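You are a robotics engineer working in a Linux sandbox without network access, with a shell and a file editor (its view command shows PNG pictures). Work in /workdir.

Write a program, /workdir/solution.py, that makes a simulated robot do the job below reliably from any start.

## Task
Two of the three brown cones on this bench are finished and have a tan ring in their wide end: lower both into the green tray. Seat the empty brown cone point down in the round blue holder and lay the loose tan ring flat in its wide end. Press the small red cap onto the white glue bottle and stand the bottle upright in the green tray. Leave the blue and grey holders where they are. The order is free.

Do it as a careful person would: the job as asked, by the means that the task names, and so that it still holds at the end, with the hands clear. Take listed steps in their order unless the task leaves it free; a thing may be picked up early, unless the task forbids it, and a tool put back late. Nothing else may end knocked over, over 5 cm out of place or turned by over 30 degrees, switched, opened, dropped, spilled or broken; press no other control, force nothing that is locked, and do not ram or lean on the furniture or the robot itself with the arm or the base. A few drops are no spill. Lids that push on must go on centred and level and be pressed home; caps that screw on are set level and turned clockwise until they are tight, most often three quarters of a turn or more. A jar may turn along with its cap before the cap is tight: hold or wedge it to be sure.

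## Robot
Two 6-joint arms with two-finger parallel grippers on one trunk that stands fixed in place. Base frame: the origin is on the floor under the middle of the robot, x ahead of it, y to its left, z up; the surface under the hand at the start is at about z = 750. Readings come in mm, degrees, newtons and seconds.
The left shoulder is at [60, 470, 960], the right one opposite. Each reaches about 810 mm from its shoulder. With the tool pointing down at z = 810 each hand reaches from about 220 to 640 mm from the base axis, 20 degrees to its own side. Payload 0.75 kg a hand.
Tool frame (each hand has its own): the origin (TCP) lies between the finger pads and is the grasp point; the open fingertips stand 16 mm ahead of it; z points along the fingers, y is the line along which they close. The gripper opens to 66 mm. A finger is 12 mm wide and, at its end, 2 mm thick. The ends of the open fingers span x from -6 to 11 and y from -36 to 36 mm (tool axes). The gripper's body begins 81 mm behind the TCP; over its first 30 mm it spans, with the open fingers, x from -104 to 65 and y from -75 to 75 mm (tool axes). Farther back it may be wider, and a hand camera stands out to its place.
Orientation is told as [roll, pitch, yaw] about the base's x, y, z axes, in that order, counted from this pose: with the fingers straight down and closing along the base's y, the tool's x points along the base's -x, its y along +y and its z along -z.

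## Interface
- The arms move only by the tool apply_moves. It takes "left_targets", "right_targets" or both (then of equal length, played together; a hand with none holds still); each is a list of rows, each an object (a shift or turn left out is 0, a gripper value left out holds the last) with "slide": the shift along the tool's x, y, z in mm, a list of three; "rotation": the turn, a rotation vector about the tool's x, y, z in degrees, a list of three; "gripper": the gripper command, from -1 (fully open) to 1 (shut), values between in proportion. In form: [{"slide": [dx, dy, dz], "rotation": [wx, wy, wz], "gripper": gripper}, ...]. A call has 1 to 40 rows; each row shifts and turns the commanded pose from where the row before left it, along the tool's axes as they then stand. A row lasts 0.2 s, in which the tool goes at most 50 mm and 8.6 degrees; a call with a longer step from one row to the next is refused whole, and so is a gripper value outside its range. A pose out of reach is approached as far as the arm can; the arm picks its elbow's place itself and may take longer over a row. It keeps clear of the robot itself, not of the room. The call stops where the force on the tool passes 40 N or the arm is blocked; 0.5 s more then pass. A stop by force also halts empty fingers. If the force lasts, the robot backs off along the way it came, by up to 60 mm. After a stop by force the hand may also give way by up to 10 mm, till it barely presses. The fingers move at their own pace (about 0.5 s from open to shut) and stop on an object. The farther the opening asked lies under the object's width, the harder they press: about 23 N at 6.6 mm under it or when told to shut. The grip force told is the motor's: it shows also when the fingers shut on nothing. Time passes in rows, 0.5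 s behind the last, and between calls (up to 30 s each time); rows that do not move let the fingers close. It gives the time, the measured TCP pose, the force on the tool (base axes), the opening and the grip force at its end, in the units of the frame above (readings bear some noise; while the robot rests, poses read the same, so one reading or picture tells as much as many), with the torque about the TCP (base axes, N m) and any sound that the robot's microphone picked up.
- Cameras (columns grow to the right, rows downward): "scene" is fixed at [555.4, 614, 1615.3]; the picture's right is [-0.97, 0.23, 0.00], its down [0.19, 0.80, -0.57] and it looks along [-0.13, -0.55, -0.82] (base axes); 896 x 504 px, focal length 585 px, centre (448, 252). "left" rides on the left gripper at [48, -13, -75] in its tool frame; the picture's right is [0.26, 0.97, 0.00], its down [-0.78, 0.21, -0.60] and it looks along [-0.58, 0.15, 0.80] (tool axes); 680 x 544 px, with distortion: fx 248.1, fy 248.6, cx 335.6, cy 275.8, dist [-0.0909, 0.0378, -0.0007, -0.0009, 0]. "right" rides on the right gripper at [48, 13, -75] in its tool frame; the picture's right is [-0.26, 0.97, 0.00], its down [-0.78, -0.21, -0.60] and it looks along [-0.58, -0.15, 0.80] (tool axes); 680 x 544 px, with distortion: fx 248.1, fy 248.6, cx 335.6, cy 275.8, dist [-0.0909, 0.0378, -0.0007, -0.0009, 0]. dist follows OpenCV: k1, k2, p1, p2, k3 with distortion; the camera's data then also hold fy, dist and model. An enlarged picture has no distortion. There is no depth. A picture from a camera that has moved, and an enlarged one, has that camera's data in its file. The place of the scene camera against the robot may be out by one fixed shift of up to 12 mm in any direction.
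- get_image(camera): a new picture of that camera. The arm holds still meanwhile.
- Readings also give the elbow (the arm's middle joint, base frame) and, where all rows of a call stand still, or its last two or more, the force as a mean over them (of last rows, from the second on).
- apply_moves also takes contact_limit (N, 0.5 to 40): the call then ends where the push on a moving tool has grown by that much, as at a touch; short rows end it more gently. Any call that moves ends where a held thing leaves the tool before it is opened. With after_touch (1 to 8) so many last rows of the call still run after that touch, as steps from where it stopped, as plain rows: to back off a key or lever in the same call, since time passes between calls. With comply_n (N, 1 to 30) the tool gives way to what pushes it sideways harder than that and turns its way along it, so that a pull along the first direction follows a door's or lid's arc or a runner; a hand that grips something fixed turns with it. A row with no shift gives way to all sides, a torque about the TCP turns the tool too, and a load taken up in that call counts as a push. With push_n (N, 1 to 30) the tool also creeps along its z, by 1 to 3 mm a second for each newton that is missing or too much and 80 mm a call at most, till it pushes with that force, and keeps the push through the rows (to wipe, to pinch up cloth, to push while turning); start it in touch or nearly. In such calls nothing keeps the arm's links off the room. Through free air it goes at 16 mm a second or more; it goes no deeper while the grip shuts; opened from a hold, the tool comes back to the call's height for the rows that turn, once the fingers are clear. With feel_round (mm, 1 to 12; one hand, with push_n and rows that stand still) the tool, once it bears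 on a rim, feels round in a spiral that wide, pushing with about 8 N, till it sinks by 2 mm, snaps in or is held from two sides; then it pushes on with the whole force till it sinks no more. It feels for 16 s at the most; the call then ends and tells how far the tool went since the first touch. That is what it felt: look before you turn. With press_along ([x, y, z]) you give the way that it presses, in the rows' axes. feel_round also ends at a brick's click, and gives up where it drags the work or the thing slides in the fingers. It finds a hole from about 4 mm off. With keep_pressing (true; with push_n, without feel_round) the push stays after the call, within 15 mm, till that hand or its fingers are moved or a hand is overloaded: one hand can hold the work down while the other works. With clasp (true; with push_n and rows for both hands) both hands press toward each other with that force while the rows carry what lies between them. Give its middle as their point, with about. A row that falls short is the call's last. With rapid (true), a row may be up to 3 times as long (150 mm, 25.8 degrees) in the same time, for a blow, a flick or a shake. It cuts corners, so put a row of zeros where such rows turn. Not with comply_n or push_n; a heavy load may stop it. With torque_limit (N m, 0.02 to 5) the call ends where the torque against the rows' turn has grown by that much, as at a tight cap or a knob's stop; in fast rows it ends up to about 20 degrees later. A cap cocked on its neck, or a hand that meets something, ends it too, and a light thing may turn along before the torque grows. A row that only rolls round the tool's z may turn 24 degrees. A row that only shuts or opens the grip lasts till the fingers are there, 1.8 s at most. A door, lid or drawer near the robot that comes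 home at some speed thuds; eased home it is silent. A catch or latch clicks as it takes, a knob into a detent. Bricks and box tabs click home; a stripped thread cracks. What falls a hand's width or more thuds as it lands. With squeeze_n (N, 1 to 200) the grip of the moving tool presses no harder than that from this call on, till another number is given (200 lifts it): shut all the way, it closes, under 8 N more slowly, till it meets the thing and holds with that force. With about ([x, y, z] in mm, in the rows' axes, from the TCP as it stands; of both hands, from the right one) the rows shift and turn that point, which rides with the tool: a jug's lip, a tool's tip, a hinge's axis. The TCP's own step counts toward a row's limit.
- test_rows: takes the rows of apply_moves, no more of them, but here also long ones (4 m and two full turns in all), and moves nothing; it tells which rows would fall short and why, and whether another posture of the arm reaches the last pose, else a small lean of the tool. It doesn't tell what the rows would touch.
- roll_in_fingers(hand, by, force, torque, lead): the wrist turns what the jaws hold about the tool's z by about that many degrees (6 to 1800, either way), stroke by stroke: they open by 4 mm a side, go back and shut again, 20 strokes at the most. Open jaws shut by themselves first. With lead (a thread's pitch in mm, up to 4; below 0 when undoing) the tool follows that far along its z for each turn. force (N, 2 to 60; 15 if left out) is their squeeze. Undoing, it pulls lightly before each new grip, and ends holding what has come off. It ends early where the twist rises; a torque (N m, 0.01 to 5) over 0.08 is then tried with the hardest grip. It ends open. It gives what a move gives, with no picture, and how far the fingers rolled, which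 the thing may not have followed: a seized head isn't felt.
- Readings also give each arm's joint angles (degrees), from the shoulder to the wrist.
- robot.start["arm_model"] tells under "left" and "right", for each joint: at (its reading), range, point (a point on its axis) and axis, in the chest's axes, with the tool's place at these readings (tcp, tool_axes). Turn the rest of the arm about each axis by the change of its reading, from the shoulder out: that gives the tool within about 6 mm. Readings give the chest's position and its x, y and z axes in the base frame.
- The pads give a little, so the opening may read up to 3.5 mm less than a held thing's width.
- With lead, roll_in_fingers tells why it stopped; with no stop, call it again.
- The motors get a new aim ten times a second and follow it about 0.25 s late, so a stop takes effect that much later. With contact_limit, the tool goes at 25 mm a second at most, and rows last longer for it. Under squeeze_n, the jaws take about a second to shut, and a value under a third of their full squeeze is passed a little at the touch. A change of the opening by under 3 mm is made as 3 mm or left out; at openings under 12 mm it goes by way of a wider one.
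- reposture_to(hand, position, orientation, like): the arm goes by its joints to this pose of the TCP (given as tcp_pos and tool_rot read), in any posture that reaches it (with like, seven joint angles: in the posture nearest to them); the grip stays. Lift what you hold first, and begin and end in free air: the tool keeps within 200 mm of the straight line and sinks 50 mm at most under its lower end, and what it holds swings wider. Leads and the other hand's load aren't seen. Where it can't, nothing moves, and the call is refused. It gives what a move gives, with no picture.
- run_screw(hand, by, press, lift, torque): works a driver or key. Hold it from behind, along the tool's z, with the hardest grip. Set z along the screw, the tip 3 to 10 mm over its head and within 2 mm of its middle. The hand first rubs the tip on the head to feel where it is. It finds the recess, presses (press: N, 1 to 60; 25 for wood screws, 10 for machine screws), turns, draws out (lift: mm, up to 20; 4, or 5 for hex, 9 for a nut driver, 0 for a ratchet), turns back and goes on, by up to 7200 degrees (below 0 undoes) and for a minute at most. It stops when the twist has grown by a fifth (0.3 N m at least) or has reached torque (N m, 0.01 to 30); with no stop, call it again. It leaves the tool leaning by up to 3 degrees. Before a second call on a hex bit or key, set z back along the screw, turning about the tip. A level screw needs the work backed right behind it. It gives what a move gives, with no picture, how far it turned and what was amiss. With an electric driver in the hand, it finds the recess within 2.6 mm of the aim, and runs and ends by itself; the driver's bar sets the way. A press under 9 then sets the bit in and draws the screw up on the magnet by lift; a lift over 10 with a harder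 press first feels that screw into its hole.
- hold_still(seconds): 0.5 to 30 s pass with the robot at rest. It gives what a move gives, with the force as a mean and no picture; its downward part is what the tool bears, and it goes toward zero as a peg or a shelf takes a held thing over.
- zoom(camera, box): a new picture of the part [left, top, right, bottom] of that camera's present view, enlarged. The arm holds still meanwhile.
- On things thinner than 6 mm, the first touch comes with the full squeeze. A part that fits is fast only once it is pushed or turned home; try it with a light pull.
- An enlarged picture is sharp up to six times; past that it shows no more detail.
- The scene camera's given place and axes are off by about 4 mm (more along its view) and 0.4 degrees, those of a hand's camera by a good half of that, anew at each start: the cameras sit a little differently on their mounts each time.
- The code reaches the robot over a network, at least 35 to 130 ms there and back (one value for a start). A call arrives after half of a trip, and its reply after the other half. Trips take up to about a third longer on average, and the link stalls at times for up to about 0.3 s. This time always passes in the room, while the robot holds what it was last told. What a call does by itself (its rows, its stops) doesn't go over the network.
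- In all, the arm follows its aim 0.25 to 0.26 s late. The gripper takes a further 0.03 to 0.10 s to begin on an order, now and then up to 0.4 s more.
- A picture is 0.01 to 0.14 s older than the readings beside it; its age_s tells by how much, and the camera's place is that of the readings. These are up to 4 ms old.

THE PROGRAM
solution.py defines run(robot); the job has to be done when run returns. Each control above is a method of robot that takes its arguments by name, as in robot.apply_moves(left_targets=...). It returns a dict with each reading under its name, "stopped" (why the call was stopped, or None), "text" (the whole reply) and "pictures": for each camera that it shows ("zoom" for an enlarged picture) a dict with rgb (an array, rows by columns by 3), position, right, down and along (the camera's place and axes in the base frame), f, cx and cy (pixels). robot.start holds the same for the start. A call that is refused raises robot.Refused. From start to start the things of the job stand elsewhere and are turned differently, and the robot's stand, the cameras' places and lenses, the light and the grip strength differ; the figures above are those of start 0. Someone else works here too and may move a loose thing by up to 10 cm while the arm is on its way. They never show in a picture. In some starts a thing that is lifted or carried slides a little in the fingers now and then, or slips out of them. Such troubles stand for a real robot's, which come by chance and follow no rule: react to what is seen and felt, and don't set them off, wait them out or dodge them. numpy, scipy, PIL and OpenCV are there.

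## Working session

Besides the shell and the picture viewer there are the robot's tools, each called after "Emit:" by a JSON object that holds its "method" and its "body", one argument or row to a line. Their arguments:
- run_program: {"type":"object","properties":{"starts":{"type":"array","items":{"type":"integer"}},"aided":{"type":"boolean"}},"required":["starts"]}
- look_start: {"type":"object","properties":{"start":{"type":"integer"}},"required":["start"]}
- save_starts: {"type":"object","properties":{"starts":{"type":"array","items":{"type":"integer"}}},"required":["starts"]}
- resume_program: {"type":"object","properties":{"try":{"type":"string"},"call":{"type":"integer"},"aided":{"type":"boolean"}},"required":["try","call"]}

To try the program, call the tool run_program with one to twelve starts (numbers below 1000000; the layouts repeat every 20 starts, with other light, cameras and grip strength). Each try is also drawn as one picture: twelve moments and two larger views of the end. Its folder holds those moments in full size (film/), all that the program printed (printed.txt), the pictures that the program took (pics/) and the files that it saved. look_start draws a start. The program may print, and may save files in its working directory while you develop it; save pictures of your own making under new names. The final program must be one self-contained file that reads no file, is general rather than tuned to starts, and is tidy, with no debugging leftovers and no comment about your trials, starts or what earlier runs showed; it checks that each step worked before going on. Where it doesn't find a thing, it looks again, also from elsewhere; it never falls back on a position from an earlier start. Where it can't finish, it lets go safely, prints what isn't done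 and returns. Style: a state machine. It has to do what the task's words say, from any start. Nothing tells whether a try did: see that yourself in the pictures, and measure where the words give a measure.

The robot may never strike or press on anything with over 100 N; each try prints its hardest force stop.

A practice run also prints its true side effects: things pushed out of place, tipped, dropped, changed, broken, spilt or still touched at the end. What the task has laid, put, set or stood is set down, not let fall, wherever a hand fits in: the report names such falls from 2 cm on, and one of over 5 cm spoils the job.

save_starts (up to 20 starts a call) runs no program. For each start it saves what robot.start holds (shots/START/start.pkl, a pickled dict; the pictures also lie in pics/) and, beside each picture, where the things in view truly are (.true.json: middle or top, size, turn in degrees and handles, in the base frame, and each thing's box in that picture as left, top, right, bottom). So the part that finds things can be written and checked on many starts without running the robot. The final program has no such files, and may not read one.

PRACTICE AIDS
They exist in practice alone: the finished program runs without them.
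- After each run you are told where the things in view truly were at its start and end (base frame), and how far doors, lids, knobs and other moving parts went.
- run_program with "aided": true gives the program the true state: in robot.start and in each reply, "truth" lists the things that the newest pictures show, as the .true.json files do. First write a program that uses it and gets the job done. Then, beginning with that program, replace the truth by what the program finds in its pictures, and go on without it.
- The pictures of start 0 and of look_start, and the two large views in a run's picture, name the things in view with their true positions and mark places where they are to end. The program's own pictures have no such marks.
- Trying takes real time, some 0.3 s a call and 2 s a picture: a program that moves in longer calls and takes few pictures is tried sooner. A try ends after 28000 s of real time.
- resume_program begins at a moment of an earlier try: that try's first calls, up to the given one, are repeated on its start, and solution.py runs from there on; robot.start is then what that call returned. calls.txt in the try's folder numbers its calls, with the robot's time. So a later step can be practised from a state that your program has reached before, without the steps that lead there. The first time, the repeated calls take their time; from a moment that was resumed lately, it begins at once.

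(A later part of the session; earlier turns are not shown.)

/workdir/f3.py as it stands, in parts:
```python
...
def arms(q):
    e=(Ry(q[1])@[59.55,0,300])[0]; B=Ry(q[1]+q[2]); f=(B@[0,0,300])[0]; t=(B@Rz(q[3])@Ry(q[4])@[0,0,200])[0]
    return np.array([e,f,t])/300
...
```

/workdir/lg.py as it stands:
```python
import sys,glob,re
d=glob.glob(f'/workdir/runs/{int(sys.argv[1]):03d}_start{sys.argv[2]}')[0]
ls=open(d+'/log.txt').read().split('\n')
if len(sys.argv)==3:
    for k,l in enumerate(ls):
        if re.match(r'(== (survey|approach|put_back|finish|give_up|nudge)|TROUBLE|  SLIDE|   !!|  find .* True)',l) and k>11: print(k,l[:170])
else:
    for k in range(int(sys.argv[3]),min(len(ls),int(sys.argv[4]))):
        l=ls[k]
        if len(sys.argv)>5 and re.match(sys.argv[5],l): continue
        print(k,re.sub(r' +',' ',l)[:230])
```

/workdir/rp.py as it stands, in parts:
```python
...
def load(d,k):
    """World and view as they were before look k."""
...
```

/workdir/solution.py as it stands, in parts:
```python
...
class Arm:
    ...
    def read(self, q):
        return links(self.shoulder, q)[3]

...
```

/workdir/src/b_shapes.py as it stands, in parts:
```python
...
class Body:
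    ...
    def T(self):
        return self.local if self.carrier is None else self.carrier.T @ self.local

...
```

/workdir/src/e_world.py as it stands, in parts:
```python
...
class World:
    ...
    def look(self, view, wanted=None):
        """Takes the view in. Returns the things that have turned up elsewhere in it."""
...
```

```bash
cd /workdir; ls runs | tail -5; python lg.py 015 21 | head -40; grep -n "" runs/015*/*21*/log.txt | sed -n 1,5p; ls runs/015*
```

```text
015_start27
015_start28
015_start29
015_start38
015_start39
26 == approach first cone call 10 t 24.9 real 36
59 == approach second cone call 35 t 74.7 real 108
93 == approach cap call 62 t 136.9 real 190
118    !! 82 apply_moves None heard: thud thud
133 == survey cap call 91 t 185.3 real 271
136   find cap True 4.2s 0.90 [395.7  39.7 755.7]  e[0 0 0] t92/92
137   find bottle True 4.6s 0.47 [ 650.7 -247.2  804.1]  e[352 -66 794] t0/91
147   find bottle True 2.8s 0.51 [ 653.9 -248.3  804. ]  e[355 -67 794] t0/91
153   find bottle True 2.5s 0.52 [ 653.8 -247.4  804. ]  e[355 -66 794] t0/91
178   find bottle True 2.6s 0.51 [ 659.5 -275.2  761. ]  e[360 -94 751] t89/91
196 == approach empty cone call 125 t 291.7 real 452
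230 == approach ring call 152 t 338.1 real 506
269 == survey ring call 184 t 397.5 real 575
270   find bottle True 1.0s 0.46 [ 649.5 -247.8  804. ]  e[350 -67 794] t0/91
280   find bottle True 2.0s 0.50 [ 653.2 -247.7  804. ]  e[354 -67 794] t0/91
309   find bottle True 0.7s 0.58 [ 658.4 -273.8  761. ] 
329 == finish ring call 217 t 480.1 real 713
runs/015_start20:
a001.jpg
a002.jpg
a003.jpg
a004.jpg
a005.jpg
a006.jpg
a007.jpg
a008.jpg
a009.jpg
a010.jpg
a011.jpg
a012.jpg
a013.jpg
a014.jpg
a015.jpg
a016.jpg
a017.jpg
a018.jpg
a019.jpg
a020.jpg
a021.jpg
a022.jpg
a023.jpg
a024.jpg
a025.jpg
a026.jpg
a027.jpg
a028.jpg
a029.jpg
a030.jpg
a031.jpg
a032.jpg
a033.jpg
a034.jpg
a035.jpg
a036.jpg
a037.jpg
a038.jpg
a039.jpg
a040.jpg
a041.jpg
a042.jpg
a043.jpg
a044.jpg
a045.jpg
a046.jpg
a047.jpg
a048.jpg
calls.txt
film
film.png
log.txt
pics
printed.txt
s001.pkl
s001.png
s002.pkl
s002.png
s003.pkl
s003.png
s004.pkl
s004.png
s005.pkl
s005.png
s006.pkl
s006.png
s007.pkl
s007.png
s008.pkl
s008.png
s009.pkl
s009.png
s010.pkl
s010.png
s011.pkl
s011.png
s012.pkl
s012.png
s013.pkl
s013.png
s014.pkl
s014.png
s015.pkl
s015.png
s016.pkl
s016.png
s017.pkl
s017.png
s018.pkl
s018.png
s019.pkl
s019.png
s020.pkl
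s020.png
s021.pkl
s021.png
s022.pkl
s022.png
s023.pkl
s023.png
s024.pkl
s024.png
s025.pkl
s025.png
s026.pkl
s026.png
s027.pkl
s027.png
s028.pkl
s028.png
s029.pkl
s029.png
s030.pkl
s030.png
s031.pkl
s031.png
s032.pkl
s032.png
s033.pkl
s033.png
s034.pkl
s034.png
s035.pkl
s035.png
s036.pkl
s036.png
s037.pkl
s037.png
s038.pkl
s038.png
s039.pkl
s039.png
s040.pkl
s040.png
s041.pkl
s041.png
s042.pkl
s042.png
s043.pkl
s043.png
s044.pkl
s044.png
s045.pkl
s045.png
s046.pkl
s046.png
s047.pkl
s047.png
s048.pkl
s048.png
solution.py

runs/015_start21:
a001.jpg
a002.jpg
a003.jpg
a004.jpg
a005.jpg
a006.jpg
a007.jpg
a008.jpg
a009.jpg
a010.jpg
a011.jpg
a012.jpg
a013.jpg
a014.jpg
a015.jpg
a016.jpg
a017.jpg
a018.jpg
a019.jpg
a020.jpg
a021.jpg
a022.jpg
a023.jpg
a024.jpg
a025.jpg
a026.jpg
a027.jpg
a028.jpg
a029.jpg
a030.jpg
a031.jpg
a032.jpg
a033.jpg
a034.jpg
a035.jpg
a036.jpg
a037.jpg
a038.jpg
a039.jpg
a040.jpg
a041.jpg
a042.jpg
a043.jpg
a044.jpg
a045.jpg
a046.jpg
a047.jpg
a048.jpg
a049.jpg
a050.jpg
a051.jpg
a052.jpg
a053.jpg
a054.jpg
a055.jpg
a056.jpg
a057.jpg
a058.jpg
a059.jpg
a060.jpg
a061.jpg
a062.jpg
a063.jpg
a064.jpg
a065.jpg
a066.jpg
a067.jpg
a068.jpg
a069.jpg
a070.jpg
a071.jpg
a072.jpg
a073.jpg
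a074.jpg
a075.jpg
a076.jpg
a077.jpg
a078.jpg
a079.jpg
a080.jpg
a081.jpg
a082.jpg
a083.jpg
calls.txt
film
film.png
log.txt
pics
printed.txt
s001.pkl
s001.png
s002.pkl
s002.png
s003.pkl
s003.png
s004.pkl
s004.png
s005.pkl
s005.png
s006.pkl
s006.png
s007.pkl
s007.png
s008.pkl
s008.png
s009.pkl
s009.png
s010.pkl
s010.png
s011.pkl
s011.png
s012.pkl
s012.png
s013.pkl
s013.png
s014.pkl
s014.png
s015.pkl
s015.png
s016.pkl
s016.png
s017.pkl
s017.png
s018.pkl
s018.png
s019.pkl
s019.png
s020.pkl
s020.png
s021.pkl
s021.png
s022.pkl
s022.png
s023.pkl
s023.png
s024.pkl
s024.png
s025.pkl
s025.png
s026.pkl
s026.png
s027.pkl
s027.png
s028.pkl
s028.png
s029.pkl
s029.png
s030.pkl
s030.png
s031.pkl
s031.png
s032.pkl
s032.png
s033.pkl
s033.png
s034.pkl
s034.png
s035.pkl
s035.png
s036.pkl
s036.png
s037.pkl
s037.png
s038.pkl
s038.png
s039.pkl
s039.png
s040.pkl
s040.png
s041.pkl
s041.png
s042.pkl
s042.png
s043.pkl
s043.png
s044.pkl
s044.png
s045.pkl
s045.png
s046.pkl
s046.png
s047.pkl
s047.png
s048.pkl
s048.png
s049.pkl
s049.png
s050.pkl
s050.png
s051.pkl
s051.png
s052.pkl
s052.png
s053.pkl
s053.png
s054.pkl
s054.png
s055.pkl
s055.png
s056.pkl
s056.png
s057.pkl
s057.png
s058.pkl
s058.png
s059.pkl
s059.png
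s060.pkl
s060.png
s061.pkl
s061.png
s062.pkl
s062.png
s063.pkl
s063.png
s064.pkl
s064.png
s065.pkl
s065.png
s066.pkl
s066.png
s067.pkl
s067.png
s068.pkl
s068.png
s069.pkl
s069.png
s070.pkl
s070.png
s071.pkl
s071.png
s072.pkl
s072.png
s073.pkl
s073.png
s074.pkl
s074.png
s075.pkl
s075.png
s076.pkl
s076.png
s077.pkl
s077.png
s078.pkl
s078.png
s079.pkl
s079.png
s080.pkl
s080.png
s081.pkl
s081.png
s082.pkl
s082.png
s083.pkl
s083.png
solution.py

runs/015_start22:
a001.jpg
a002.jpg
a003.jpg
a004.jpg
a005.jpg
a006.jpg
a007.jpg
a008.jpg
a009.jpg
a010.jpg
a011.jpg
a012.jpg
a013.jpg
a014.jpg
a015.jpg
a016.jpg
a017.jpg
a018.jpg
a019.jpg
a020.jpg
a021.jpg
a022.jpg
a023.jpg
a024.jpg
a025.jpg
a026.jpg
a027.jpg
a028.jpg
a029.jpg
a030.jpg
a031.jpg
a032.jpg
a033.jpg
a034.jpg
a035.jpg
a036.jpg
a037.jpg
a038.jpg
a039.jpg
a040.jpg
a041.jpg
a042.jpg
a043.jpg
a044.jpg
a045.jpg
a046.jpg
a047.jpg
a048.jpg
a049.jpg
a050.jpg
calls.txt
film
film.png
log.txt
pics
printed.txt
s001.pkl
s001.png
s002.pkl
s002.png
s003.pkl
s003.png
s004.pkl
s004.png
s005.pkl
s005.png
s006.pkl
s006.png
s007.pkl
s007.png
s008.pkl
s008.png
s009.pkl
s009.png
s010.pkl
s010.png
s011.pkl
s011.png
s012.pkl
s012.png
s013.pkl
s013.png
s014.pkl
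s014.png
s015.pkl
s015.png
s016.pkl
s016.png
s017.pkl
s017.png
s018.pkl
s018.png
s019.pkl
s019.png
s020.pkl
s020.png
s021.pkl
s021.png
s022.pkl
s022.png
s023.pkl
s023.png
s024.pkl
s024.png
s025.pkl
s025.png
s026.pkl
s026.png
s027.pkl
s027.png
s028.pkl
s028.png
s029.pkl
s029.png
s030.pkl
s030.png
s031.pkl
s031.png
s032.pkl
s032.png
s033.pkl
s033.png
s034.pkl
s034.png
s035.pkl
s035.png
s036.pkl
s036.png
s037.pkl
s037.png
s038.pkl
s038.png
s039.pkl
s039.png
s040.pkl
s040.png
s041.pkl
s041.png
s042.pkl
s042.png
s043.pkl
s043.png
s044.pkl
s044.png
s045.pkl
s045.png
s046.pkl
s046.png
s047.pkl
s047.png
s048.pkl
s048.png
s049.pkl
s049.png
s050.pkl
s050.png
solution.py

runs/015_start23:
a001.jpg
a002.jpg
a003.jpg
a004.jpg
a005.jpg
a006.jpg
a007.jpg
a008.jpg
a009.jpg
a010.jpg
a011.jpg
a012.jpg
a013.jpg
a014.jpg
a015.jpg
a016.jpg
a017.jpg
a018.jpg
a019.jpg
a020.jpg
a021.jpg
a022.jpg
a023.jpg
a024.jpg
a025.jpg
a026.jpg
a027.jpg
a028.jpg
a029.jpg
a030.jpg
a031.jpg
a032.jpg
a033.jpg
a034.jpg
a035.jpg
a036.jpg
a037.jpg
a038.jpg
a039.jpg
a040.jpg
a041.jpg
a042.jpg
a043.jpg
a044.jpg
a045.jpg
a046.jpg
a047.jpg
a048.jpg
a049.jpg
a050.jpg
a051.jpg
calls.txt
film
film.png
log.txt
pics
printed.txt
s001.pkl
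s001.png
s002.pkl
s002.png
s003.pkl
s003.png
s004.pkl
s004.png
s005.pkl
s005.png
s006.pkl
s006.png
s007.pkl
s007.png
s008.pkl
s008.png
s009.pkl
s009.png
s010.pkl
s010.png
s011.pkl
s011.png
s012.pkl
s012.png
s013.pkl
s013.png
s014.pkl
s014.png
s015.pkl
s015.png
s016.pkl
s016.png
s017.pkl
s017.png
s018.pkl
s018.png
s019.pkl
s019.png
s020.pkl
s020.png
s021.pkl
s021.png
s022.pkl
s022.png
s023.pkl
s023.png
s024.pkl
s024.png
s025.pkl
s025.png
s026.pkl
s026.png
s027.pkl
s027.png
s028.pkl
s028.png
s029.pkl
s029.png
s030.pkl
s030.png
s031.pkl
s031.png
s032.pkl
s032.png
s033.pkl
s033.png
s034.pkl
s034.png
s035.pkl
s035.png
s036.pkl
s036.png
s037.pkl
s037.png
s038.pkl
s038.png
s039.pkl
s039.png
s040.pkl
s040.png
s041.pkl
s041.png
s042.pkl
s042.png
s043.pkl
s043.png
s044.pkl
s044.png
s045.pkl
s045.png
s046.pkl
s046.png
s047.pkl
s047.png
s048.pkl
s048.png
s049.pkl
s049.png
s050.pkl
s050.png
s051.pkl
s051.png
solution.py

runs/015_start24:
a001.jpg
a002.jpg
a003.jpg
a004.jpg
a005.jpg
a006.jpg
a007.jpg
a008.jpg
a009.jpg
a010.jpg
a011.jpg
a012.jpg
a013.jpg
a014.jpg
a015.jpg
a016.jpg
a017.jpg
a018.jpg
a019.jpg
a020.jpg
a021.jpg
a022.jpg
a023.jpg
a024.jpg
a025.jpg
a026.jpg
a027.jpg
a028.jpg
a029.jpg
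a030.jpg
a031.jpg
a032.jpg
a033.jpg
a034.jpg
a035.jpg
a036.jpg
a037.jpg
a038.jpg
a039.jpg
a040.jpg
a041.jpg
a042.jpg
a043.jpg
a044.jpg
a045.jpg
a046.jpg
a047.jpg
a048.jpg
a049.jpg
a050.jpg
a051.jpg
a052.jpg
a053.jpg
a054.jpg
a055.jpg
a056.jpg
a057.jpg
a058.jpg
a059.jpg
calls.txt
film
film.png
log.txt
pics
printed.txt
s001.pkl
s001.png
s002.pkl
s002.png
s003.pkl
s003.png
s004.pkl
s004.png
s005.pkl
s005.png
s006.pkl
s006.png
s007.pkl
s007.png
s008.pkl
s008.png
s009.pkl
s009.png
s010.pkl
s010.png
s011.pkl
s011.png
s012.pkl
s012.png
s013.pkl
s013.png
s014.pkl
s014.png
s015.pkl
s015.png
s016.pkl
s016.png
s017.pkl
s017.png
s018.pkl
s018.png
s019.pkl
s019.png
s020.pkl
s020.png
s021.pkl
s021.png
s022.pkl
s022.png
s023.pkl
s023.png
s024.pkl
s024.png
s025.pkl
s025.png
s026.pkl
s026.png
s027.pkl
s027.png
s028.pkl
s028.png
s029.pkl
s029.png
s030.pkl
s030.png
s031.pkl
s031.png
s032.pkl
s032.png
s033.pkl
s033.png
s034.pkl
s034.png
s035.pkl
s035.png
s036.pkl
s036.png
s037.pkl
s037.png
s038.pkl
s038.png
s039.pkl
s039.png
s040.pkl
s040.png
s041.pkl
s041.png
s042.pkl
s042.png
s043.pkl
s043.png
s044.pkl
s044.png
s045.pkl
s045.png
s046.pkl
s046.png
s047.pkl
s047.png
s048.pkl
s048.png
s049.pkl
s049.png
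s050.pkl
s050.png
s051.pkl
s051.png
s052.pkl
s052.png
s053.pkl
s053.png
s054.pkl
s054.png
s055.pkl
s055.png
s056.pkl
s056.png
s057.pkl
s057.png
s058.pkl
s058.png
s059.pkl
s059.png
solution.py

runs/015_start25:
a001.jpg
a002.jpg
a003.jpg
a004.jpg
a005.jpg
a006.jpg
a007.jpg
a008.jpg
a009.jpg
a010.jpg
a011.jpg
a012.jpg
a013.jpg
a014.jpg
a015.jpg
a016.jpg
a017.jpg
a018.jpg
a019.jpg
a020.jpg
a021.jpg
a022.jpg
a023.jpg
a024.jpg
a025.jpg
a026.jpg
a027.jpg
a028.jpg
a029.jpg
a030.jpg
a031.jpg
a032.jpg
a033.jpg
a034.jpg
a035.jpg
a036.jpg
a037.jpg
a038.jpg
a039.jpg
a040.jpg
a041.jpg
a042.jpg
a043.jpg
a044.jpg
a045.jpg
a046.jpg
a047.jpg
a048.jpg
a049.jpg
a050.jpg
a051.jpg
a052.jpg
a053.jpg
calls.txt
film
film.png
log.txt
pics
printed.txt
s001.pkl
s001.png
s002.pkl
s002.png
s003.pkl
s003.png
s004.pkl
s004.png
s005.pkl
s005.png
s006.pkl
s006.png
s007.pkl
s007.png
s008.pkl
s008.png
s009.pkl
s009.png
s010.pkl
s010.png
s011.pkl
s011.png
s012.pkl
s012.png
s013.pkl
s013.png
s014.pkl
s014.png
s015.pkl
s015.png
s016.pkl
s016.png
s017.pkl
s017.png
s018.pkl
s018.png
s019.pkl
s019.png
s020.pkl
s020.png
s021.pkl
s021.png
s022.pkl
s022.png
s023.pkl
s023.png
s024.pkl
s024.png
s025.pkl
s025.png
s026.pkl
s026.png
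s027.pkl
s027.png
s028.pkl
s028.png
s029.pkl
s029.png
s030.pkl
s030.png
s031.pkl
s031.png
s032.pkl
s032.png
s033.pkl
s033.png
s034.pkl
s034.png
s035.pkl
s035.png
s036.pkl
s036.png
s037.pkl
s037.png
s038.pkl
s038.png
s039.pkl
s039.png
s040.pkl
s040.png
s041.pkl
s041.png
s042.pkl
s042.png
s043.pkl
s043.png
s044.pkl
s044.png
s045.pkl
s045.png
s046.pkl
s046.png
s047.pkl
s047.png
s048.pkl
s048.png
s049.pkl
s049.png
s050.pkl
s050.png
s051.pkl
s051.png
s052.pkl
s052.png
s053.pkl
s053.png
solution.py

runs/015_start26:
a001.jpg
a002.jpg
a003.jpg
a004.jpg
a005.jpg
a006.jpg
a007.jpg
a008.jpg
a009.jpg
a010.jpg
a011.jpg
a012.jpg
a013.jpg
a014.jpg
a015.jpg
a016.jpg
a017.jpg
a018.jpg
a019.jpg
a020.jpg
a021.jpg
a022.jpg
a023.jpg
a024.jpg
a025.jpg
a026.jpg
a027.jpg
a028.jpg
a029.jpg
a030.jpg
a031.jpg
a032.jpg
a033.jpg
a034.jpg
a035.jpg
a036.jpg
a037.jpg
a038.jpg
a039.jpg
a040.jpg
a041.jpg
a042.jpg
a043.jpg
a044.jpg
a045.jpg
a046.jpg
a047.jpg
a048.jpg
a049.jpg
a050.jpg
a051.jpg
a052.jpg
calls.txt
film
film.png
log.txt
pics
printed.txt
s001.pkl
s001.png
s002.pkl
s002.png
s003.pkl
s003.png
s004.pkl
s004.png
s005.pkl
s005.png
s006.pkl
s006.png
s007.pkl
s007.png
s008.pkl
s008.png
s009.pkl
s009.png
s010.pkl
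s010.png
s011.pkl
s011.png
s012.pkl
s012.png
s013.pkl
s013.png
s014.pkl
s014.png
s015.pkl
s015.png
s016.pkl
s016.png
s017.pkl
s017.png
s018.pkl
s018.png
s019.pkl
s019.png
s020.pkl
s020.png
s021.pkl
s021.png
s022.pkl
s022.png
s023.pkl
s023.png
s024.pkl
s024.png
s025.pkl
s025.png
s026.pkl
s026.png
s027.pkl
s027.png
s028.pkl
s028.png
s029.pkl
s029.png
s030.pkl
s030.png
s031.pkl
s031.png
s032.pkl
s032.png
s033.pkl
s033.png
s034.pkl
s034.png
s035.pkl
s035.png
s036.pkl
s036.png
s037.pkl
s037.png
s038.pkl
s038.png
s039.pkl
s039.png
s040.pkl
s040.png
s041.pkl
s041.png
s042.pkl
s042.png
s043.pkl
s043.png
s044.pkl
s044.png
s045.pkl
s045.png
s046.pkl
s046.png
s047.pkl
s047.png
s048.pkl
s048.png
s049.pkl
s049.png
s050.pkl
s050.png
s051.pkl
s051.png
s052.pkl
s052.png
solution.py

runs/015_start27:
a001.jpg
a002.jpg
a003.jpg
a004.jpg
a005.jpg
a006.jpg
a007.jpg
a008.jpg
a009.jpg
a010.jpg
a011.jpg
a012.jpg
a013.jpg
a014.jpg
a015.jpg
a016.jpg
a017.jpg
a018.jpg
a019.jpg
a020.jpg
a021.jpg
a022.jpg
a023.jpg
a024.jpg
a025.jpg
a026.jpg
a027.jpg
a028.jpg
a029.jpg
a030.jpg
a031.jpg
a032.jpg
a033.jpg
a034.jpg
a035.jpg
a036.jpg
a037.jpg
a038.jpg
a039.jpg
a040.jpg
a041.jpg
a042.jpg
a043.jpg
a044.jpg
a045.jpg
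a046.jpg
a047.jpg
a048.jpg
calls.txt
film
film.png
log.txt
pics
printed.txt
s001.pkl
s001.png
s002.pkl
s002.png
s003.pkl
s003.png
s004.pkl
s004.png
s005.pkl
s005.png
s006.pkl
s006.png
s007.pkl
s007.png
s008.pkl
s008.png
s009.pkl
s009.png
s010.pkl
s010.png
s011.pkl
s011.png
s012.pkl
s012.png
s013.pkl
s013.png
s014.pkl
s014.png
s015.pkl
s015.png
s016.pkl
s016.png
s017.pkl
s017.png
s018.pkl
s018.png
s019.pkl
s019.png
s020.pkl
s020.png
s021.pkl
s021.png
s022.pkl
s022.png
s023.pkl
s023.png
s024.pkl
s024.png
s025.pkl
s025.png
s026.pkl
s026.png
s027.pkl
s027.png
s028.pkl
s028.png
s029.pkl
s029.png
s030.pkl
s030.png
s031.pkl
s031.png
s032.pkl
s032.png
s033.pkl
s033.png
s034.pkl
s034.png
s035.pkl
s035.png
s036.pkl
s036.png
s037.pkl
s037.png
s038.pkl
s038.png
s039.pkl
s039.png
s040.pkl
s040.png
s041.pkl
s041.png
s042.pkl
s042.png
s043.pkl
s043.png
s044.pkl
s044.png
s045.pkl
s045.png
s046.pkl
s046.png
s047.pkl
s047.png
s048.pkl
s048.png
solution.py

runs/015_start28:
a001.jpg
a002.jpg
a003.jpg
a004.jpg
a005.jpg
a006.jpg
a007.jpg
a008.jpg
a009.jpg
a010.jpg
a011.jpg
a012.jpg
a013.jpg
a014.jpg
a015.jpg
a016.jpg
a017.jpg
a018.jpg
a019.jpg
a020.jpg
a021.jpg
a022.jpg
a023.jpg
a024.jpg
a025.jpg
a026.jpg
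a027.jpg
a028.jpg
a029.jpg
a030.jpg
a031.jpg
a032.jpg
a033.jpg
a034.jpg
a035.jpg
a036.jpg
a037.jpg
a038.jpg
a039.jpg
a040.jpg
a041.jpg
a042.jpg
a043.jpg
a044.jpg
a045.jpg
a046.jpg
a047.jpg
a048.jpg
a049.jpg
a050.jpg
a051.jpg
a052.jpg
a053.jpg
a054.jpg
calls.txt
film
film.png
log.txt
pics
printed.txt
s001.pkl
s001.png
s002.pkl
s002.png
s003.pkl
s003.png
s004.pkl
s004.png
s005.pkl
s005.png
s006.pkl
s006.png
s007.pkl
s007.png
s008.pkl
s008.png
s009.pkl
s009.png
s010.pkl
s010.png
s011.pkl
s011.png
s012.pkl
s012.png
s013.pkl
s013.png
s014.pkl
s014.png
s015.pkl
s015.png
s016.pkl
s016.png
s017.pkl
s017.png
s018.pkl
s018.png
s019.pkl
s019.png
s020.pkl
s020.png
s021.pkl
s021.png
s022.pkl
s022.png
s023.pkl
s023.png
s024.pkl
s024.png
s025.pkl
s025.png
s026.pkl
s026.png
s027.pkl
s027.png
s028.pkl
s028.png
s029.pkl
s029.png
s030.pkl
s030.png
s031.pkl
s031.png
s032.pkl
s032.png
s033.pkl
s033.png
s034.pkl
s034.png
s035.pkl
s035.png
s036.pkl
s036.png
s037.pkl
s037.png
s038.pkl
s038.png
s039.pkl
s039.png
s040.pkl
s040.png
s041.pkl
s041.png
s042.pkl
s042.png
s043.pkl
s043.png
s044.pkl
s044.png
s045.pkl
s045.png
s046.pkl
s046.png
s047.pkl
s047.png
s048.pkl
s048.png
s049.pkl
s049.png
s050.pkl
s050.png
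s051.pkl
s051.png
s052.pkl
s052.png
s053.pkl
s053.png
s054.pkl
s054.png
solution.py

runs/015_start29:
a001.jpg
a002.jpg
a003.jpg
a004.jpg
a005.jpg
a006.jpg
a007.jpg
a008.jpg
a009.jpg
a010.jpg
a011.jpg
a012.jpg
a013.jpg
a014.jpg
a015.jpg
a016.jpg
a017.jpg
a018.jpg
a019.jpg
a020.jpg
a021.jpg
a022.jpg
a023.jpg
a024.jpg
a025.jpg
a026.jpg
a027.jpg
a028.jpg
a029.jpg
a030.jpg
a031.jpg
a032.jpg
a033.jpg
a034.jpg
a035.jpg
a036.jpg
a037.jpg
a038.jpg
a039.jpg
a040.jpg
a041.jpg
a042.jpg
a043.jpg
a044.jpg
a045.jpg
a046.jpg
a047.jpg
a048.jpg
a049.jpg
a050.jpg
a051.jpg
a052.jpg
calls.txt
film
film.png
log.txt
pics
printed.txt
s001.pkl
s001.png
s002.pkl
s002.png
s003.pkl
s003.png
s004.pkl
s004.png
s005.pkl
s005.png
s006.pkl
s006.png
s007.pkl
s007.png
s008.pkl
s008.png
s009.pkl
s009.png
s010.pkl
s010.png
s011.pkl
s011.png
s012.pkl
s012.png
s013.pkl
s013.png
s014.pkl
s014.png
s015.pkl
s015.png
s016.pkl
s016.png
s017.pkl
s017.png
s018.pkl
s018.png
s019.pkl
s019.png
s020.pkl
s020.png
s021.pkl
s021.png
s022.pkl
s022.png
s023.pkl
s023.png
s024.pkl
s024.png
s025.pkl
s025.png
s026.pkl
s026.png
s027.pkl
s027.png
s028.pkl
s028.png
s029.pkl
s029.png
s030.pkl
s030.png
s031.pkl
s031.png
s032.pkl
s032.png
s033.pkl
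s033.png
s034.pkl
s034.png
s035.pkl
s035.png
s036.pkl
s036.png
s037.pkl
s037.png
s038.pkl
s038.png
s039.pkl
s039.png
s040.pkl
s040.png
s041.pkl
s041.png
s042.pkl
s042.png
s043.pkl
s043.png
s044.pkl
s044.png
s045.pkl
s045.png
s046.pkl
s046.png
s047.pkl
s047.png
s048.pkl
s048.png
s049.pkl
s049.png
s050.pkl
s050.png
s051.pkl
s051.png
s052.pkl
s052.png
solution.py

runs/015_start38:
a001.jpg
a002.jpg
a003.jpg
a004.jpg
a005.jpg
a006.jpg
a007.jpg
a008.jpg
a009.jpg
a010.jpg
a011.jpg
a012.jpg
a013.jpg
a014.jpg
a015.jpg
a016.jpg
a017.jpg
a018.jpg
a019.jpg
a020.jpg
a021.jpg
a022.jpg
a023.jpg
a024.jpg
a025.jpg
a026.jpg
a027.jpg
a028.jpg
a029.jpg
a030.jpg
a031.jpg
a032.jpg
a033.jpg
a034.jpg
a035.jpg
a036.jpg
a037.jpg
a038.jpg
a039.jpg
a040.jpg
a041.jpg
a042.jpg
a043.jpg
a044.jpg
a045.jpg
a046.jpg
a047.jpg
a048.jpg
a049.jpg
a050.jpg
calls.txt
film
film.png
log.txt
pics
printed.txt
s001.pkl
s001.png
s002.pkl
s002.png
s003.pkl
s003.png
s004.pkl
s004.png
s005.pkl
s005.png
s006.pkl
s006.png
s007.pkl
s007.png
s008.pkl
s008.png
s009.pkl
s009.png
s010.pkl
s010.png
s011.pkl
s011.png
s012.pkl
s012.png
s013.pkl
s013.png
s014.pkl
s014.png
s015.pkl
s015.png
s016.pkl
s016.png
s017.pkl
s017.png
s018.pkl
s018.png
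s019.pkl
s019.png
s020.pkl
s020.png
s021.pkl
s021.png
s022.pkl
s022.png
s023.pkl
s023.png
s024.pkl
s024.png
s025.pkl
s025.png
s026.pkl
s026.png
s027.pkl
s027.png
s028.pkl
s028.png
s029.pkl
s029.png
s030.pkl
s030.png
s031.pkl
s031.png
s032.pkl
s032.png
s033.pkl
s033.png
s034.pkl
s034.png
s035.pkl
s035.png
s036.pkl
s036.png
s037.pkl
s037.png
s038.pkl
s038.png
s039.pkl
s039.png
s040.pkl
s040.png
s041.pkl
s041.png
s042.pkl
s042.png
s043.pkl
s043.png
s044.pkl
s044.png
s045.pkl
s045.png
s046.pkl
s046.png
s047.pkl
s047.png
s048.pkl
s048.png
s049.pkl
s049.png
s050.pkl
s050.png
solution.py

runs/015_start39:
a001.jpg
a002.jpg
a003.jpg
a004.jpg
a005.jpg
a006.jpg
a007.jpg
a008.jpg
a009.jpg
a010.jpg
a011.jpg
a012.jpg
a013.jpg
a014.jpg
a015.jpg
a016.jpg
a017.jpg
a018.jpg
a019.jpg
a020.jpg
a021.jpg
a022.jpg
a023.jpg
a024.jpg
a025.jpg
a026.jpg
a027.jpg
a028.jpg
a029.jpg
a030.jpg
a031.jpg
a032.jpg
a033.jpg
a034.jpg
a035.jpg
a036.jpg
a037.jpg
a038.jpg
a039.jpg
a040.jpg
a041.jpg
a042.jpg
a043.jpg
a044.jpg
a045.jpg
a046.jpg
a047.jpg
a048.jpg
a049.jpg
a050.jpg
a051.jpg
a052.jpg
a053.jpg
a054.jpg
calls.txt
film
film.png
log.txt
pics
printed.txt
s001.pkl
s001.png
s002.pkl
s002.png
s003.pkl
s003.png
s004.pkl
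s004.png
s005.pkl
s005.png
s006.pkl
s006.png
s007.pkl
s007.png
s008.pkl
s008.png
s009.pkl
s009.png
s010.pkl
s010.png
s011.pkl
s011.png
s012.pkl
s012.png
s013.pkl
s013.png
s014.pkl
s014.png
s015.pkl
s015.png
s016.pkl
s016.png
s017.pkl
s017.png
s018.pkl
s018.png
s019.pkl
s019.png
s020.pkl
s020.png
s021.pkl
s021.png
s022.pkl
s022.png
s023.pkl
s023.png
s024.pkl
s024.png
s025.pkl
s025.png
s026.pkl
s026.png
s027.pkl
s027.png
s028.pkl
s028.png
s029.pkl
s029.png
s030.pkl
s030.png
s031.pkl
s031.png
s032.pkl
s032.png
s033.pkl
s033.png
s034.pkl
s034.png
s035.pkl
s035.png
s036.pkl
s036.png
s037.pkl
s037.png
s038.pkl
s038.png
s039.pkl
s039.png
s040.pkl
s040.png
s041.pkl
s041.png
s042.pkl
s042.png
s043.pkl
s043.png
s044.pkl
s044.png
s045.pkl
s045.png
s046.pkl
s046.png
s047.pkl
s047.png
s048.pkl
s048.png
s049.pkl
s049.png
s050.pkl
s050.png
s051.pkl
s051.png
s052.pkl
s052.png
s053.pkl
s053.png
s054.pkl
s054.png
solution.pygrep: runs/015*/*21*/log.txt: No such file or directory
```

```bash
cd /workdir; sed -n 90,133p runs/015_start21/log.txt | cut -c1-260; cat rp.py
```

```text
 look 17 right 0.2s tray 0.3 0.99 e[ 0 -1  0] t0/0 | grey 0.4 0.94 | bott 0.5 0.58 | seco 1.0 0.98 e[ 0  0 -1] t71/71 | firs 0.5 0.91  
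     errors [-0.6 -0.3  0.1  2.4 -0.7  1.9 -2.4 -3.1 -1.2] in tool [  7.   -6.1 107.4] axis [-78.  -2. -62.] doubt 0.7
== choose second cone call 62 t 136.9 real 189
   way cap right 4.1 [ 65.  45.  66. -11.  52.  23.]
== approach cap call 62 t 136.9 real 190
   grip 36 -> 35.6 0.0
 look 18 right 0.3s tray 0.3 0.95 | blue 0.5 1.00 | cap 1.0 0.98 e[ 0 -1 -1] t0/0 | bott 0.3 0.69 e[ 0 -1  0] t0/0 | empt 1.0 0.68 | seco 0.2 0.65  
     errors [-0.5 -0.3 -0.1  2.1 -0.8  2.  -2.6 -2.6 -1. ] in tool [ 8.5  0.2 76.9] axis [-35.  -1. -94.] doubt 0.7
   move [344.1  63.1 807.8] calls 67..67 miss 1.1 [-0.4 -0.9 -0.1 -0.4  0.2 -0.3] F [ -6.6 -14.9  -1. ]
 look 19 right 0.3s tray 0.2 0.96 | blue 0.4 1.00 | cap 1.0 0.98 e[ 0 -1 -1] t0/0 | bott 0.1 0.61 e[ 0 -1  0] t0/0 | empt 1.0 0.61  
     errors [-0.5 -0.2 -0.1  2.  -0.9  2.  -2.7 -3.1 -1. ] in tool [ 5.3  0.3 41.8] axis [-34.  -0. -94.] doubt 0.6
   move [350.8  69.5 782.4] calls 69..69 miss 1.0 [-0.7  0.8  0.1 -0.2  0.   0.3] F [ -5.2 -11.9  -0.6]
 look 20 right 0.1s blue 0.3 0.99 | cap 1.0 0.96 e[ 0 -1 -1] t0/0 | bott 0.0 0.00 e[ 0 -1  0] t0/0 | empt 1.0 0.74  
     errors [-0.5 -0.3 -0.1  2.  -0.9  2.1 -2.6 -2.9 -1.2] in tool [ 6.2 -1.1 14.5] axis [-34.  -0. -94.] doubt 0.6
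== grip cap call 70 t 153.8 real 210
   grip 0 -> 12.8 32.8
   move [349.9  70.5 822.5] calls 72..72 miss 2.6 [-0.4 -1.1 -2.2 -0.4  0.2  0.1] F [ 1.8  3.3 -1.5]
== carry cap call 72 t 157.6 real 215
 look 21 right 0.2s blue 0.4 1.00 | cap 0.7 0.95 e[ 0 -2 -1] t1/0 | bott 0.0 0.00 e[ 0 -1  0] t0/0  
     errors [-0.5 -0.3 -0.1  2.  -0.9  2.1 -2.6 -2.9 -1.1] in tool [ 6.4 -0.1 13.8] axis [-34.  -3. -94.] doubt 3.2
   way cap right 0.0 [58. 22. 90. -4. 49. -2.]
== lower cap call 74 t 162.4 real 225
 look 22 right 0.3s tray 0.4 0.96 | blue 0.3 1.00 | grey 0.3 0.83 | cap 0.7 0.92 e[-1 -2  1] t0/1 | bott 1.0 0.54 e[ 0 -1  0] t0/0 | empt 0.1 0.17 | seco 1.0 0.75 | firs 0.2 0.92  
     errors [-0.5 -0.3 -0.1  2.  -0.9  2.2 -2.8 -2.9 -1.3] in tool [ 6.8 -0.1 13.1] axis [-33.  -2. -94.] doubt 2.4
   move [335.9 -42.  914.6] calls 76..76 miss 2.0 [ 0.2 -1.3 -1.4 -0.1  0.2 -0.2] F [-0.5 -1.8 -2.5]
   move [335.9 -42.  897.6] calls 77..79 miss 0.9 [-0.8 -0.1  0.1  0.   0.1  0. ] F [1.8 2.1 0.2]
 look 23 right 0.3s tray 0.3 0.98 | grey 0.3 0.74 | cap 0.7 0.90 e[-1 -2  0] t0/1 | bott 1.0 0.54 e[ 0 -1  0] t0/0 | seco 0.8 0.68  
     errors [-0.5 -0.3 -0.1  2.  -0.9  2.2 -2.8 -2.9 -1.4] in tool [ 6.9 -0.  12.9] axis [-33.  -2. -94.] doubt 2.5
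== press cap call 80 t 169.6 real 239
   !! 82 apply_moves None heard: thud thud
   move [336.1 -41.8 863.5] calls 81..83 miss 0.4 [-0.4  0.  -0.1  0.1  0.   0. ] F [4.5 9.1 0.3]
    press 84 [-1.3 -1.4  3.2 -0.5  0.3  0.1] cmd [-0.1 -0.6  0.   0.  -0.3  0.1] F [-4.2 -4.1  1.7] 12.8
    press 85 [-2.2 -2.9 -1.8 -0.9  0.6  0.1] cmd [-0.1 -0.2  0.1 -0.1 -0.3  0.2] F [1.5 3.7 6.9] 12.8
    press 86 [ -3.4  -5.6 -15.4  -1.5   0.9  -0.2] cmd [-0.1 -0.2  0.   0.1 -0.3 -0.2] F [1.  2.7 6.8] 12.8
    press 87 [ -3.1  -3.9 -15.4  -1.1   0.9  -0.1] cmd [-0.1 -1.6 -0.7 -0.2 -0.4  0.1] F [-3.5 -4.3 -3.5] 12.8
== release cap call 87 t 181.5 real 257
   grip 36 -> 35.6 0.1
== check cap call 88 t 182.7 real 259
   move [322.7 -60.3 902. ] calls 89..89 miss 2.5 [-1.1 -0.9 -2.  -0.2  0.1  0.1] F [ 1.1  3.1 -1.4]
  find bottle False 1.1s
 look 24 right 1.5s tray 0.6 0.96 | grey 0.5 0.82 | cap 1.0 0.10 e[-61 -84  89] t0/92 | bott 0.7 0.06 e[ 36 137 794] t0/91 | empt 1.0 0.60 | seco 0.5 0.59 | firs 0.3 0.55  
     errors [-0.4 -0.3 -0.1  2.  -0.9  2.2 -2.8 -2.9 -1.3] in tool [-3.9 -0.9 59.1] axis [-30.  -2. -95.] doubt 2.1
  find bottle False 2.4s
 look 25 scene 2.6s tray 0.5 0.95 | blue 1.0 1.00 | grey 0.3 0.99 | ring 1.0 0.81 | cap 0.7 0.01 e[-61 -84  89] t0/92 | bott 0.7 0.09 e[ 36 137 794] t0/91 | empt 0.1 1.00 | seco 0.8 0.99 | firs 1.0 0.97  
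from lib import *
import types,copy
class FakeRobot:
    Refused=Exception
    def __init__(s): s.start=pickle.load(open('/workdir/shots/0/start.pkl','rb'))
_W={}
def whites(d):
    if d not in _W:
        _W[d]={c:bench_colour(np.ascontiguousarray(cv2.imread(f'{d}/pics/000_{c}.png')[...,::-1])) for c in ('scene','left','right')}
    return _W[d]
_BASE=[]
def load(d,k):
    """World and view as they were before look k."""
    st=pickle.load(open(f'{d}/s{k:03d}.pkl','rb'))
    if not _BASE: _BASE.append(FakeRobot())
    w=World.__new__(World); w.robot=_BASE[0]; w.belief=Belief(); w.things={}; w.sounds=[]; w.viewpoints=set()
    w.arms={h:Arm(w.robot,h,Belief(),w.sounds) for h in ('left','right')}
    w.scene=Body(st['scene']); w.white=whites(d)
    for h,a in w.arms.items():
        x=st['arms'][h]; a.belief=w.belief; a.q=x['q']; a.errors=x['errors']; a.opening=x['opening']; a.T=a.true(a.q); a.camera.local=x['camera']
    for n,x in st['things'].items():
        t=w.things[n]=Thing(n,KINDS[n].shape,x['local']); t.witnesses=dict(x.get('wit') or {}) or x.get('wit') or {'a':x.get('trust',0),'b':x.get('trust',0)}
    def ref(r): return None if r is None else w.scene if r[0]=='scene' else w.arms[r[1]].camera if r[0]=='camera' else w.arms[r[1]] if r[0]=='arm' else w.things[r[1]]
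    for n,x in st['things'].items(): w.things[n].carrier=ref(x['carrier'])
    for h,a in w.arms.items(): a.held=w.things.get(st['arms'][h]['held'])
    w.belief.covariance=st['cov']; w.belief.spans={ref(o):slice(a,b) for o,a,b in st['spans']}
    pic=dict(st['meta']); pic['rgb']=np.ascontiguousarray(cv2.imread(f'{d}/s{k:03d}.png')[...,::-1])
    return w,w.view(st['cam'],pic),st
TN={'brown':('finished cone','brown cone'),'tan':('tan ring',),'red':('glue bottle cap',),'white':('glue bottle',),'green':('green packing tray',),'blue':('cone holder',),'grey':('cone holder',)}
def errors(w,st):
    """error of each thing against the truth, less the common offset"""
    e={}
    for n,t in w.things.items():
        c=[x for x in st['truth'] or [] if x['name'] in TN[t.shape.colour] and 'centre' in x]
        if c:
            x=min(c,key=lambda x:np.linalg.norm(t.middle-x['centre'])); e[n]=t.middle-x['centre']
    if not e: return e
    good=[v for v in e.values() if np.linalg.norm(v)<25]
    m=np.median(good,axis=0) if good else 0
    return {n:v-m for n,v in e.items()}
def looks(pattern):
    for d in sorted(sum((glob.glob('/workdir/runs/'+p) for p in pattern.split(',')),[])):
        for f in sorted(glob.glob(d+'/s[0-9]*.pkl')): yield d,int(f[-7:-4])
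```

```bash
cd /workdir; sed -n 75,90p runs/015_start21/calls.txt | cut -c1-400; python - <<'E'
import pickle,numpy as np
np.set_printoptions(precision=2,suppress=True,linewidth=200)
from rp import *
for k in (22,23):
    w,v,st=load('runs/015_start21',k)
    for x in st['truth']:
        if 'glue' in x['name']: print(k,x)
    w.look(v,w.things['bottle'])
    print(w.things['cap'].middle,w.things['cap'].T[:3,2],w.things['bottle'].middle,w.things['bottle'].T[:3,2])
E
```

```text
75 162.5 s get_image
76 164.5 s apply_moves
77 166.3 s apply_moves
78 168.0 s apply_moves
79 169.6 s apply_moves
80 169.7 s get_image
81 172.7 s apply_moves
82 175.1 s apply_moves
83 176.9 s apply_moves
84 178.0 s apply_moves
85 179.0 s apply_moves
86 180.2 s apply_moves
87 181.5 s apply_moves
88 182.7 s apply_moves
89 185.3 s apply_moves
90 185.4 s get_image
22 {'name': 'glue bottle', 'centre': [335.0, -43.0, 804.0], 'size': [34.0, 23.0, 108.0], 'yaw': 91.0, 'tilt': 0, 'foot_top_z': [750.0, 858.0]}
22 {'name': 'glue bottle cap', 'centre': [336.0, -42.0, 902.0], 'size': [15.0, 15.0, 34.0], 'yaw': -76.0, 'tilt': 1, 'foot_top_z': [885.0, 920.0]}
[335.41 -43.66 902.89] [-0.01 -0.01  1.  ] [335.16 -43.84 803.76] [-0. -0.  1.]
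23 {'name': 'glue bottle', 'centre': [335.0, -43.0, 804.0], 'size': [34.0, 23.0, 108.0], 'yaw': 91.0, 'tilt': 0, 'foot_top_z': [750.0, 858.0]}
23 {'name': 'glue bottle cap', 'centre': [335.0, -42.0, 883.0], 'size': [15.0, 15.0, 34.0], 'yaw': -76.0, 'tilt': 1, 'foot_top_z': [865.0, 900.0]}
[333.97 -44.17 883.33] [ 0.   -0.01  1.  ] [335.15 -43.84 803.76] [-0. -0.  1.]
```

```bash
cd /workdir; cat > probe.py <<'E'
def run(robot):
    print(robot.start["text"])
    r=robot.get_image(camera="right")
    for x in r.get("truth",[]):
        if "glue" in x["name"]: print(x)
E
cp probe.py solution.py; grep -n "calls 77\|calls 81" runs/015_start21/log.txt; python - <<'E'
import pickle,numpy as np
np.set_printoptions(precision=2,suppress=True,linewidth=200)
from rp import *
w,v,st=load('runs/015_start21',23); a=w.arms['right']; print(a.q,a.read(a.q)[:3,3],a.T[:3,3])
E
```

```text
115:   move [335.9 -42.  897.6] calls 77..79 miss 0.9 [-0.8 -0.1  0.1  0.   0.1  0. ] F [1.8 2.1 0.2]
120:   move [336.1 -41.8 863.5] calls 81..83 miss 0.4 [-0.4  0.  -0.1  0.1  0.   0. ] F [4.5 9.1 0.3]
[57.95 23.63 91.25 -3.12 47.05 -1.92] [336.8 -43.  895. ] [335.01 -42.18 897.76]
```

Emit:
{"method": "resume_program", "body": {
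  "try": "015_start21",
  "call": 81,
  "aided": true
}}

```text
start 21: the program ran to its end; ended at 173 s after 1 calls; force stops 0; side effects: glue/cap is still touched; glue/cap does not stay where it was left; picture: runs/016_start21/film.png
truly, at the start (base frame, mm): finished cone middle [355.0, 148.0, 804.0], turned -90.0 degrees; green packing tray middle [570.0, -2.0, 775.0], turned -90.0 degrees; finished cone middle [400.0, -192.0, 804.0], turned -90.0 degrees; brown cone middle [610.0, 248.0, 799.0], turned 163.0 degrees; blue cone holder top [355.0, 148.0, 755.0], turned -90.0 degrees; tan ring middle [399.0, 305.0, 758.0], turned -82.0 degrees; glue bottle middle [335.0, -43.0, 804.0], turned 91.0 degrees; green packing tray top [570.0, -2.0, 754.0], turned -90.0 degrees; cone holder middle [355.0, 148.0, 776.0], turned -90.0 degrees; glue bottle cap middle [350.0, 70.0, 767.0], turned -90.0 degrees; cone holder middle [400.0, -192.0, 776.0], turned -90.0 degrees
truly, at the end (base frame, mm): finished cone middle [551.0, 22.0, 772.0], turned 28.0 degrees; green packing tray middle [570.0, -2.0, 775.0], turned -90.0 degrees; finished cone middle [509.0, -48.0, 772.0], turned 147.0 degrees; brown cone middle [610.0, 248.0, 799.0], turned 163.0 degrees; blue cone holder top [355.0, 148.0, 755.0], turned -90.0 degrees; tan ring middle [399.0, 305.0, 758.0], turned -82.0 degrees; glue bottle middle [338.0, -41.0, 804.0], turned 91.0 degrees; green packing tray top [570.0, -2.0, 754.0], turned -90.0 degrees; glue bottle cap middle [342.0, -33.0, 874.0], turned -76.0 degrees; cone holder middle [398.0, -193.0, 776.0], turned -90.0 degrees; cone holder middle [355.0, 148.0, 776.0], turned -90.0 degrees; marker pen middle [650.0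, -252.0, 759.0], turned -90.0 degrees
truly, parts that move: drill quill slides from 0 (shut) to 46 (open) mm: -0 at the start, -0 to -0 on the way, -0 at the end
t: 172.7
left_tcp_pos: [192.3, 239.7, 1049.7]
left_tool_rot: [-0.1, -5.2, -59.9]
left_force: [0.4, -0.8, 0.1]
left_torque: [0.0, 0.0, 0.04]
left_opening: 66.0
left_gripper_force: 0.0
left_joint angles: [60.0, -21.0, 0.0, 113.5, 0.1, 82.4, 0.1]
left_elbow: [34.1, 514.9, 1261.0]
right_tcp_pos: [343.3, -35.1, 885.5]
right_tool_rot: [-4.2, -21.2, 62.1]
right_force: [1.3, 1.8, 15.7]
right_torque: [0.13, -0.16, 0.0]
right_opening: 12.8
right_gripper_force: 32.8
right_joint angles: [57.9, 24.6, 0.0, 92.4, -4.0, 41.7, -0.9]
right_elbow: [155.1, -317.9, 1207.9]
right joints allow a turn about the tool's z of: [170.0, -170.0]
chest position: [-0.2, -0.1, 959.9]
chest axes: [[1.0, 0.0, 0.0002], [0.0, 1.0, 0.0], [-0.0002, 0.0, 1.0]]
{'name': 'glue bottle', 'centre': [338.0, -41.0, 804.0], 'size': [34.0, 23.0, 108.0], 'yaw': 91.0, 'tilt': 4, 'foot_top_z': [749.0, 859.0]}
{'name': 'glue bottle cap', 'centre': [342.0, -33.0, 874.0], 'size': [15.0, 15.0, 34.0], 'yaw': -76.0, 'tilt': 5, 'foot_top_z': [856.0, 892.0]}
```

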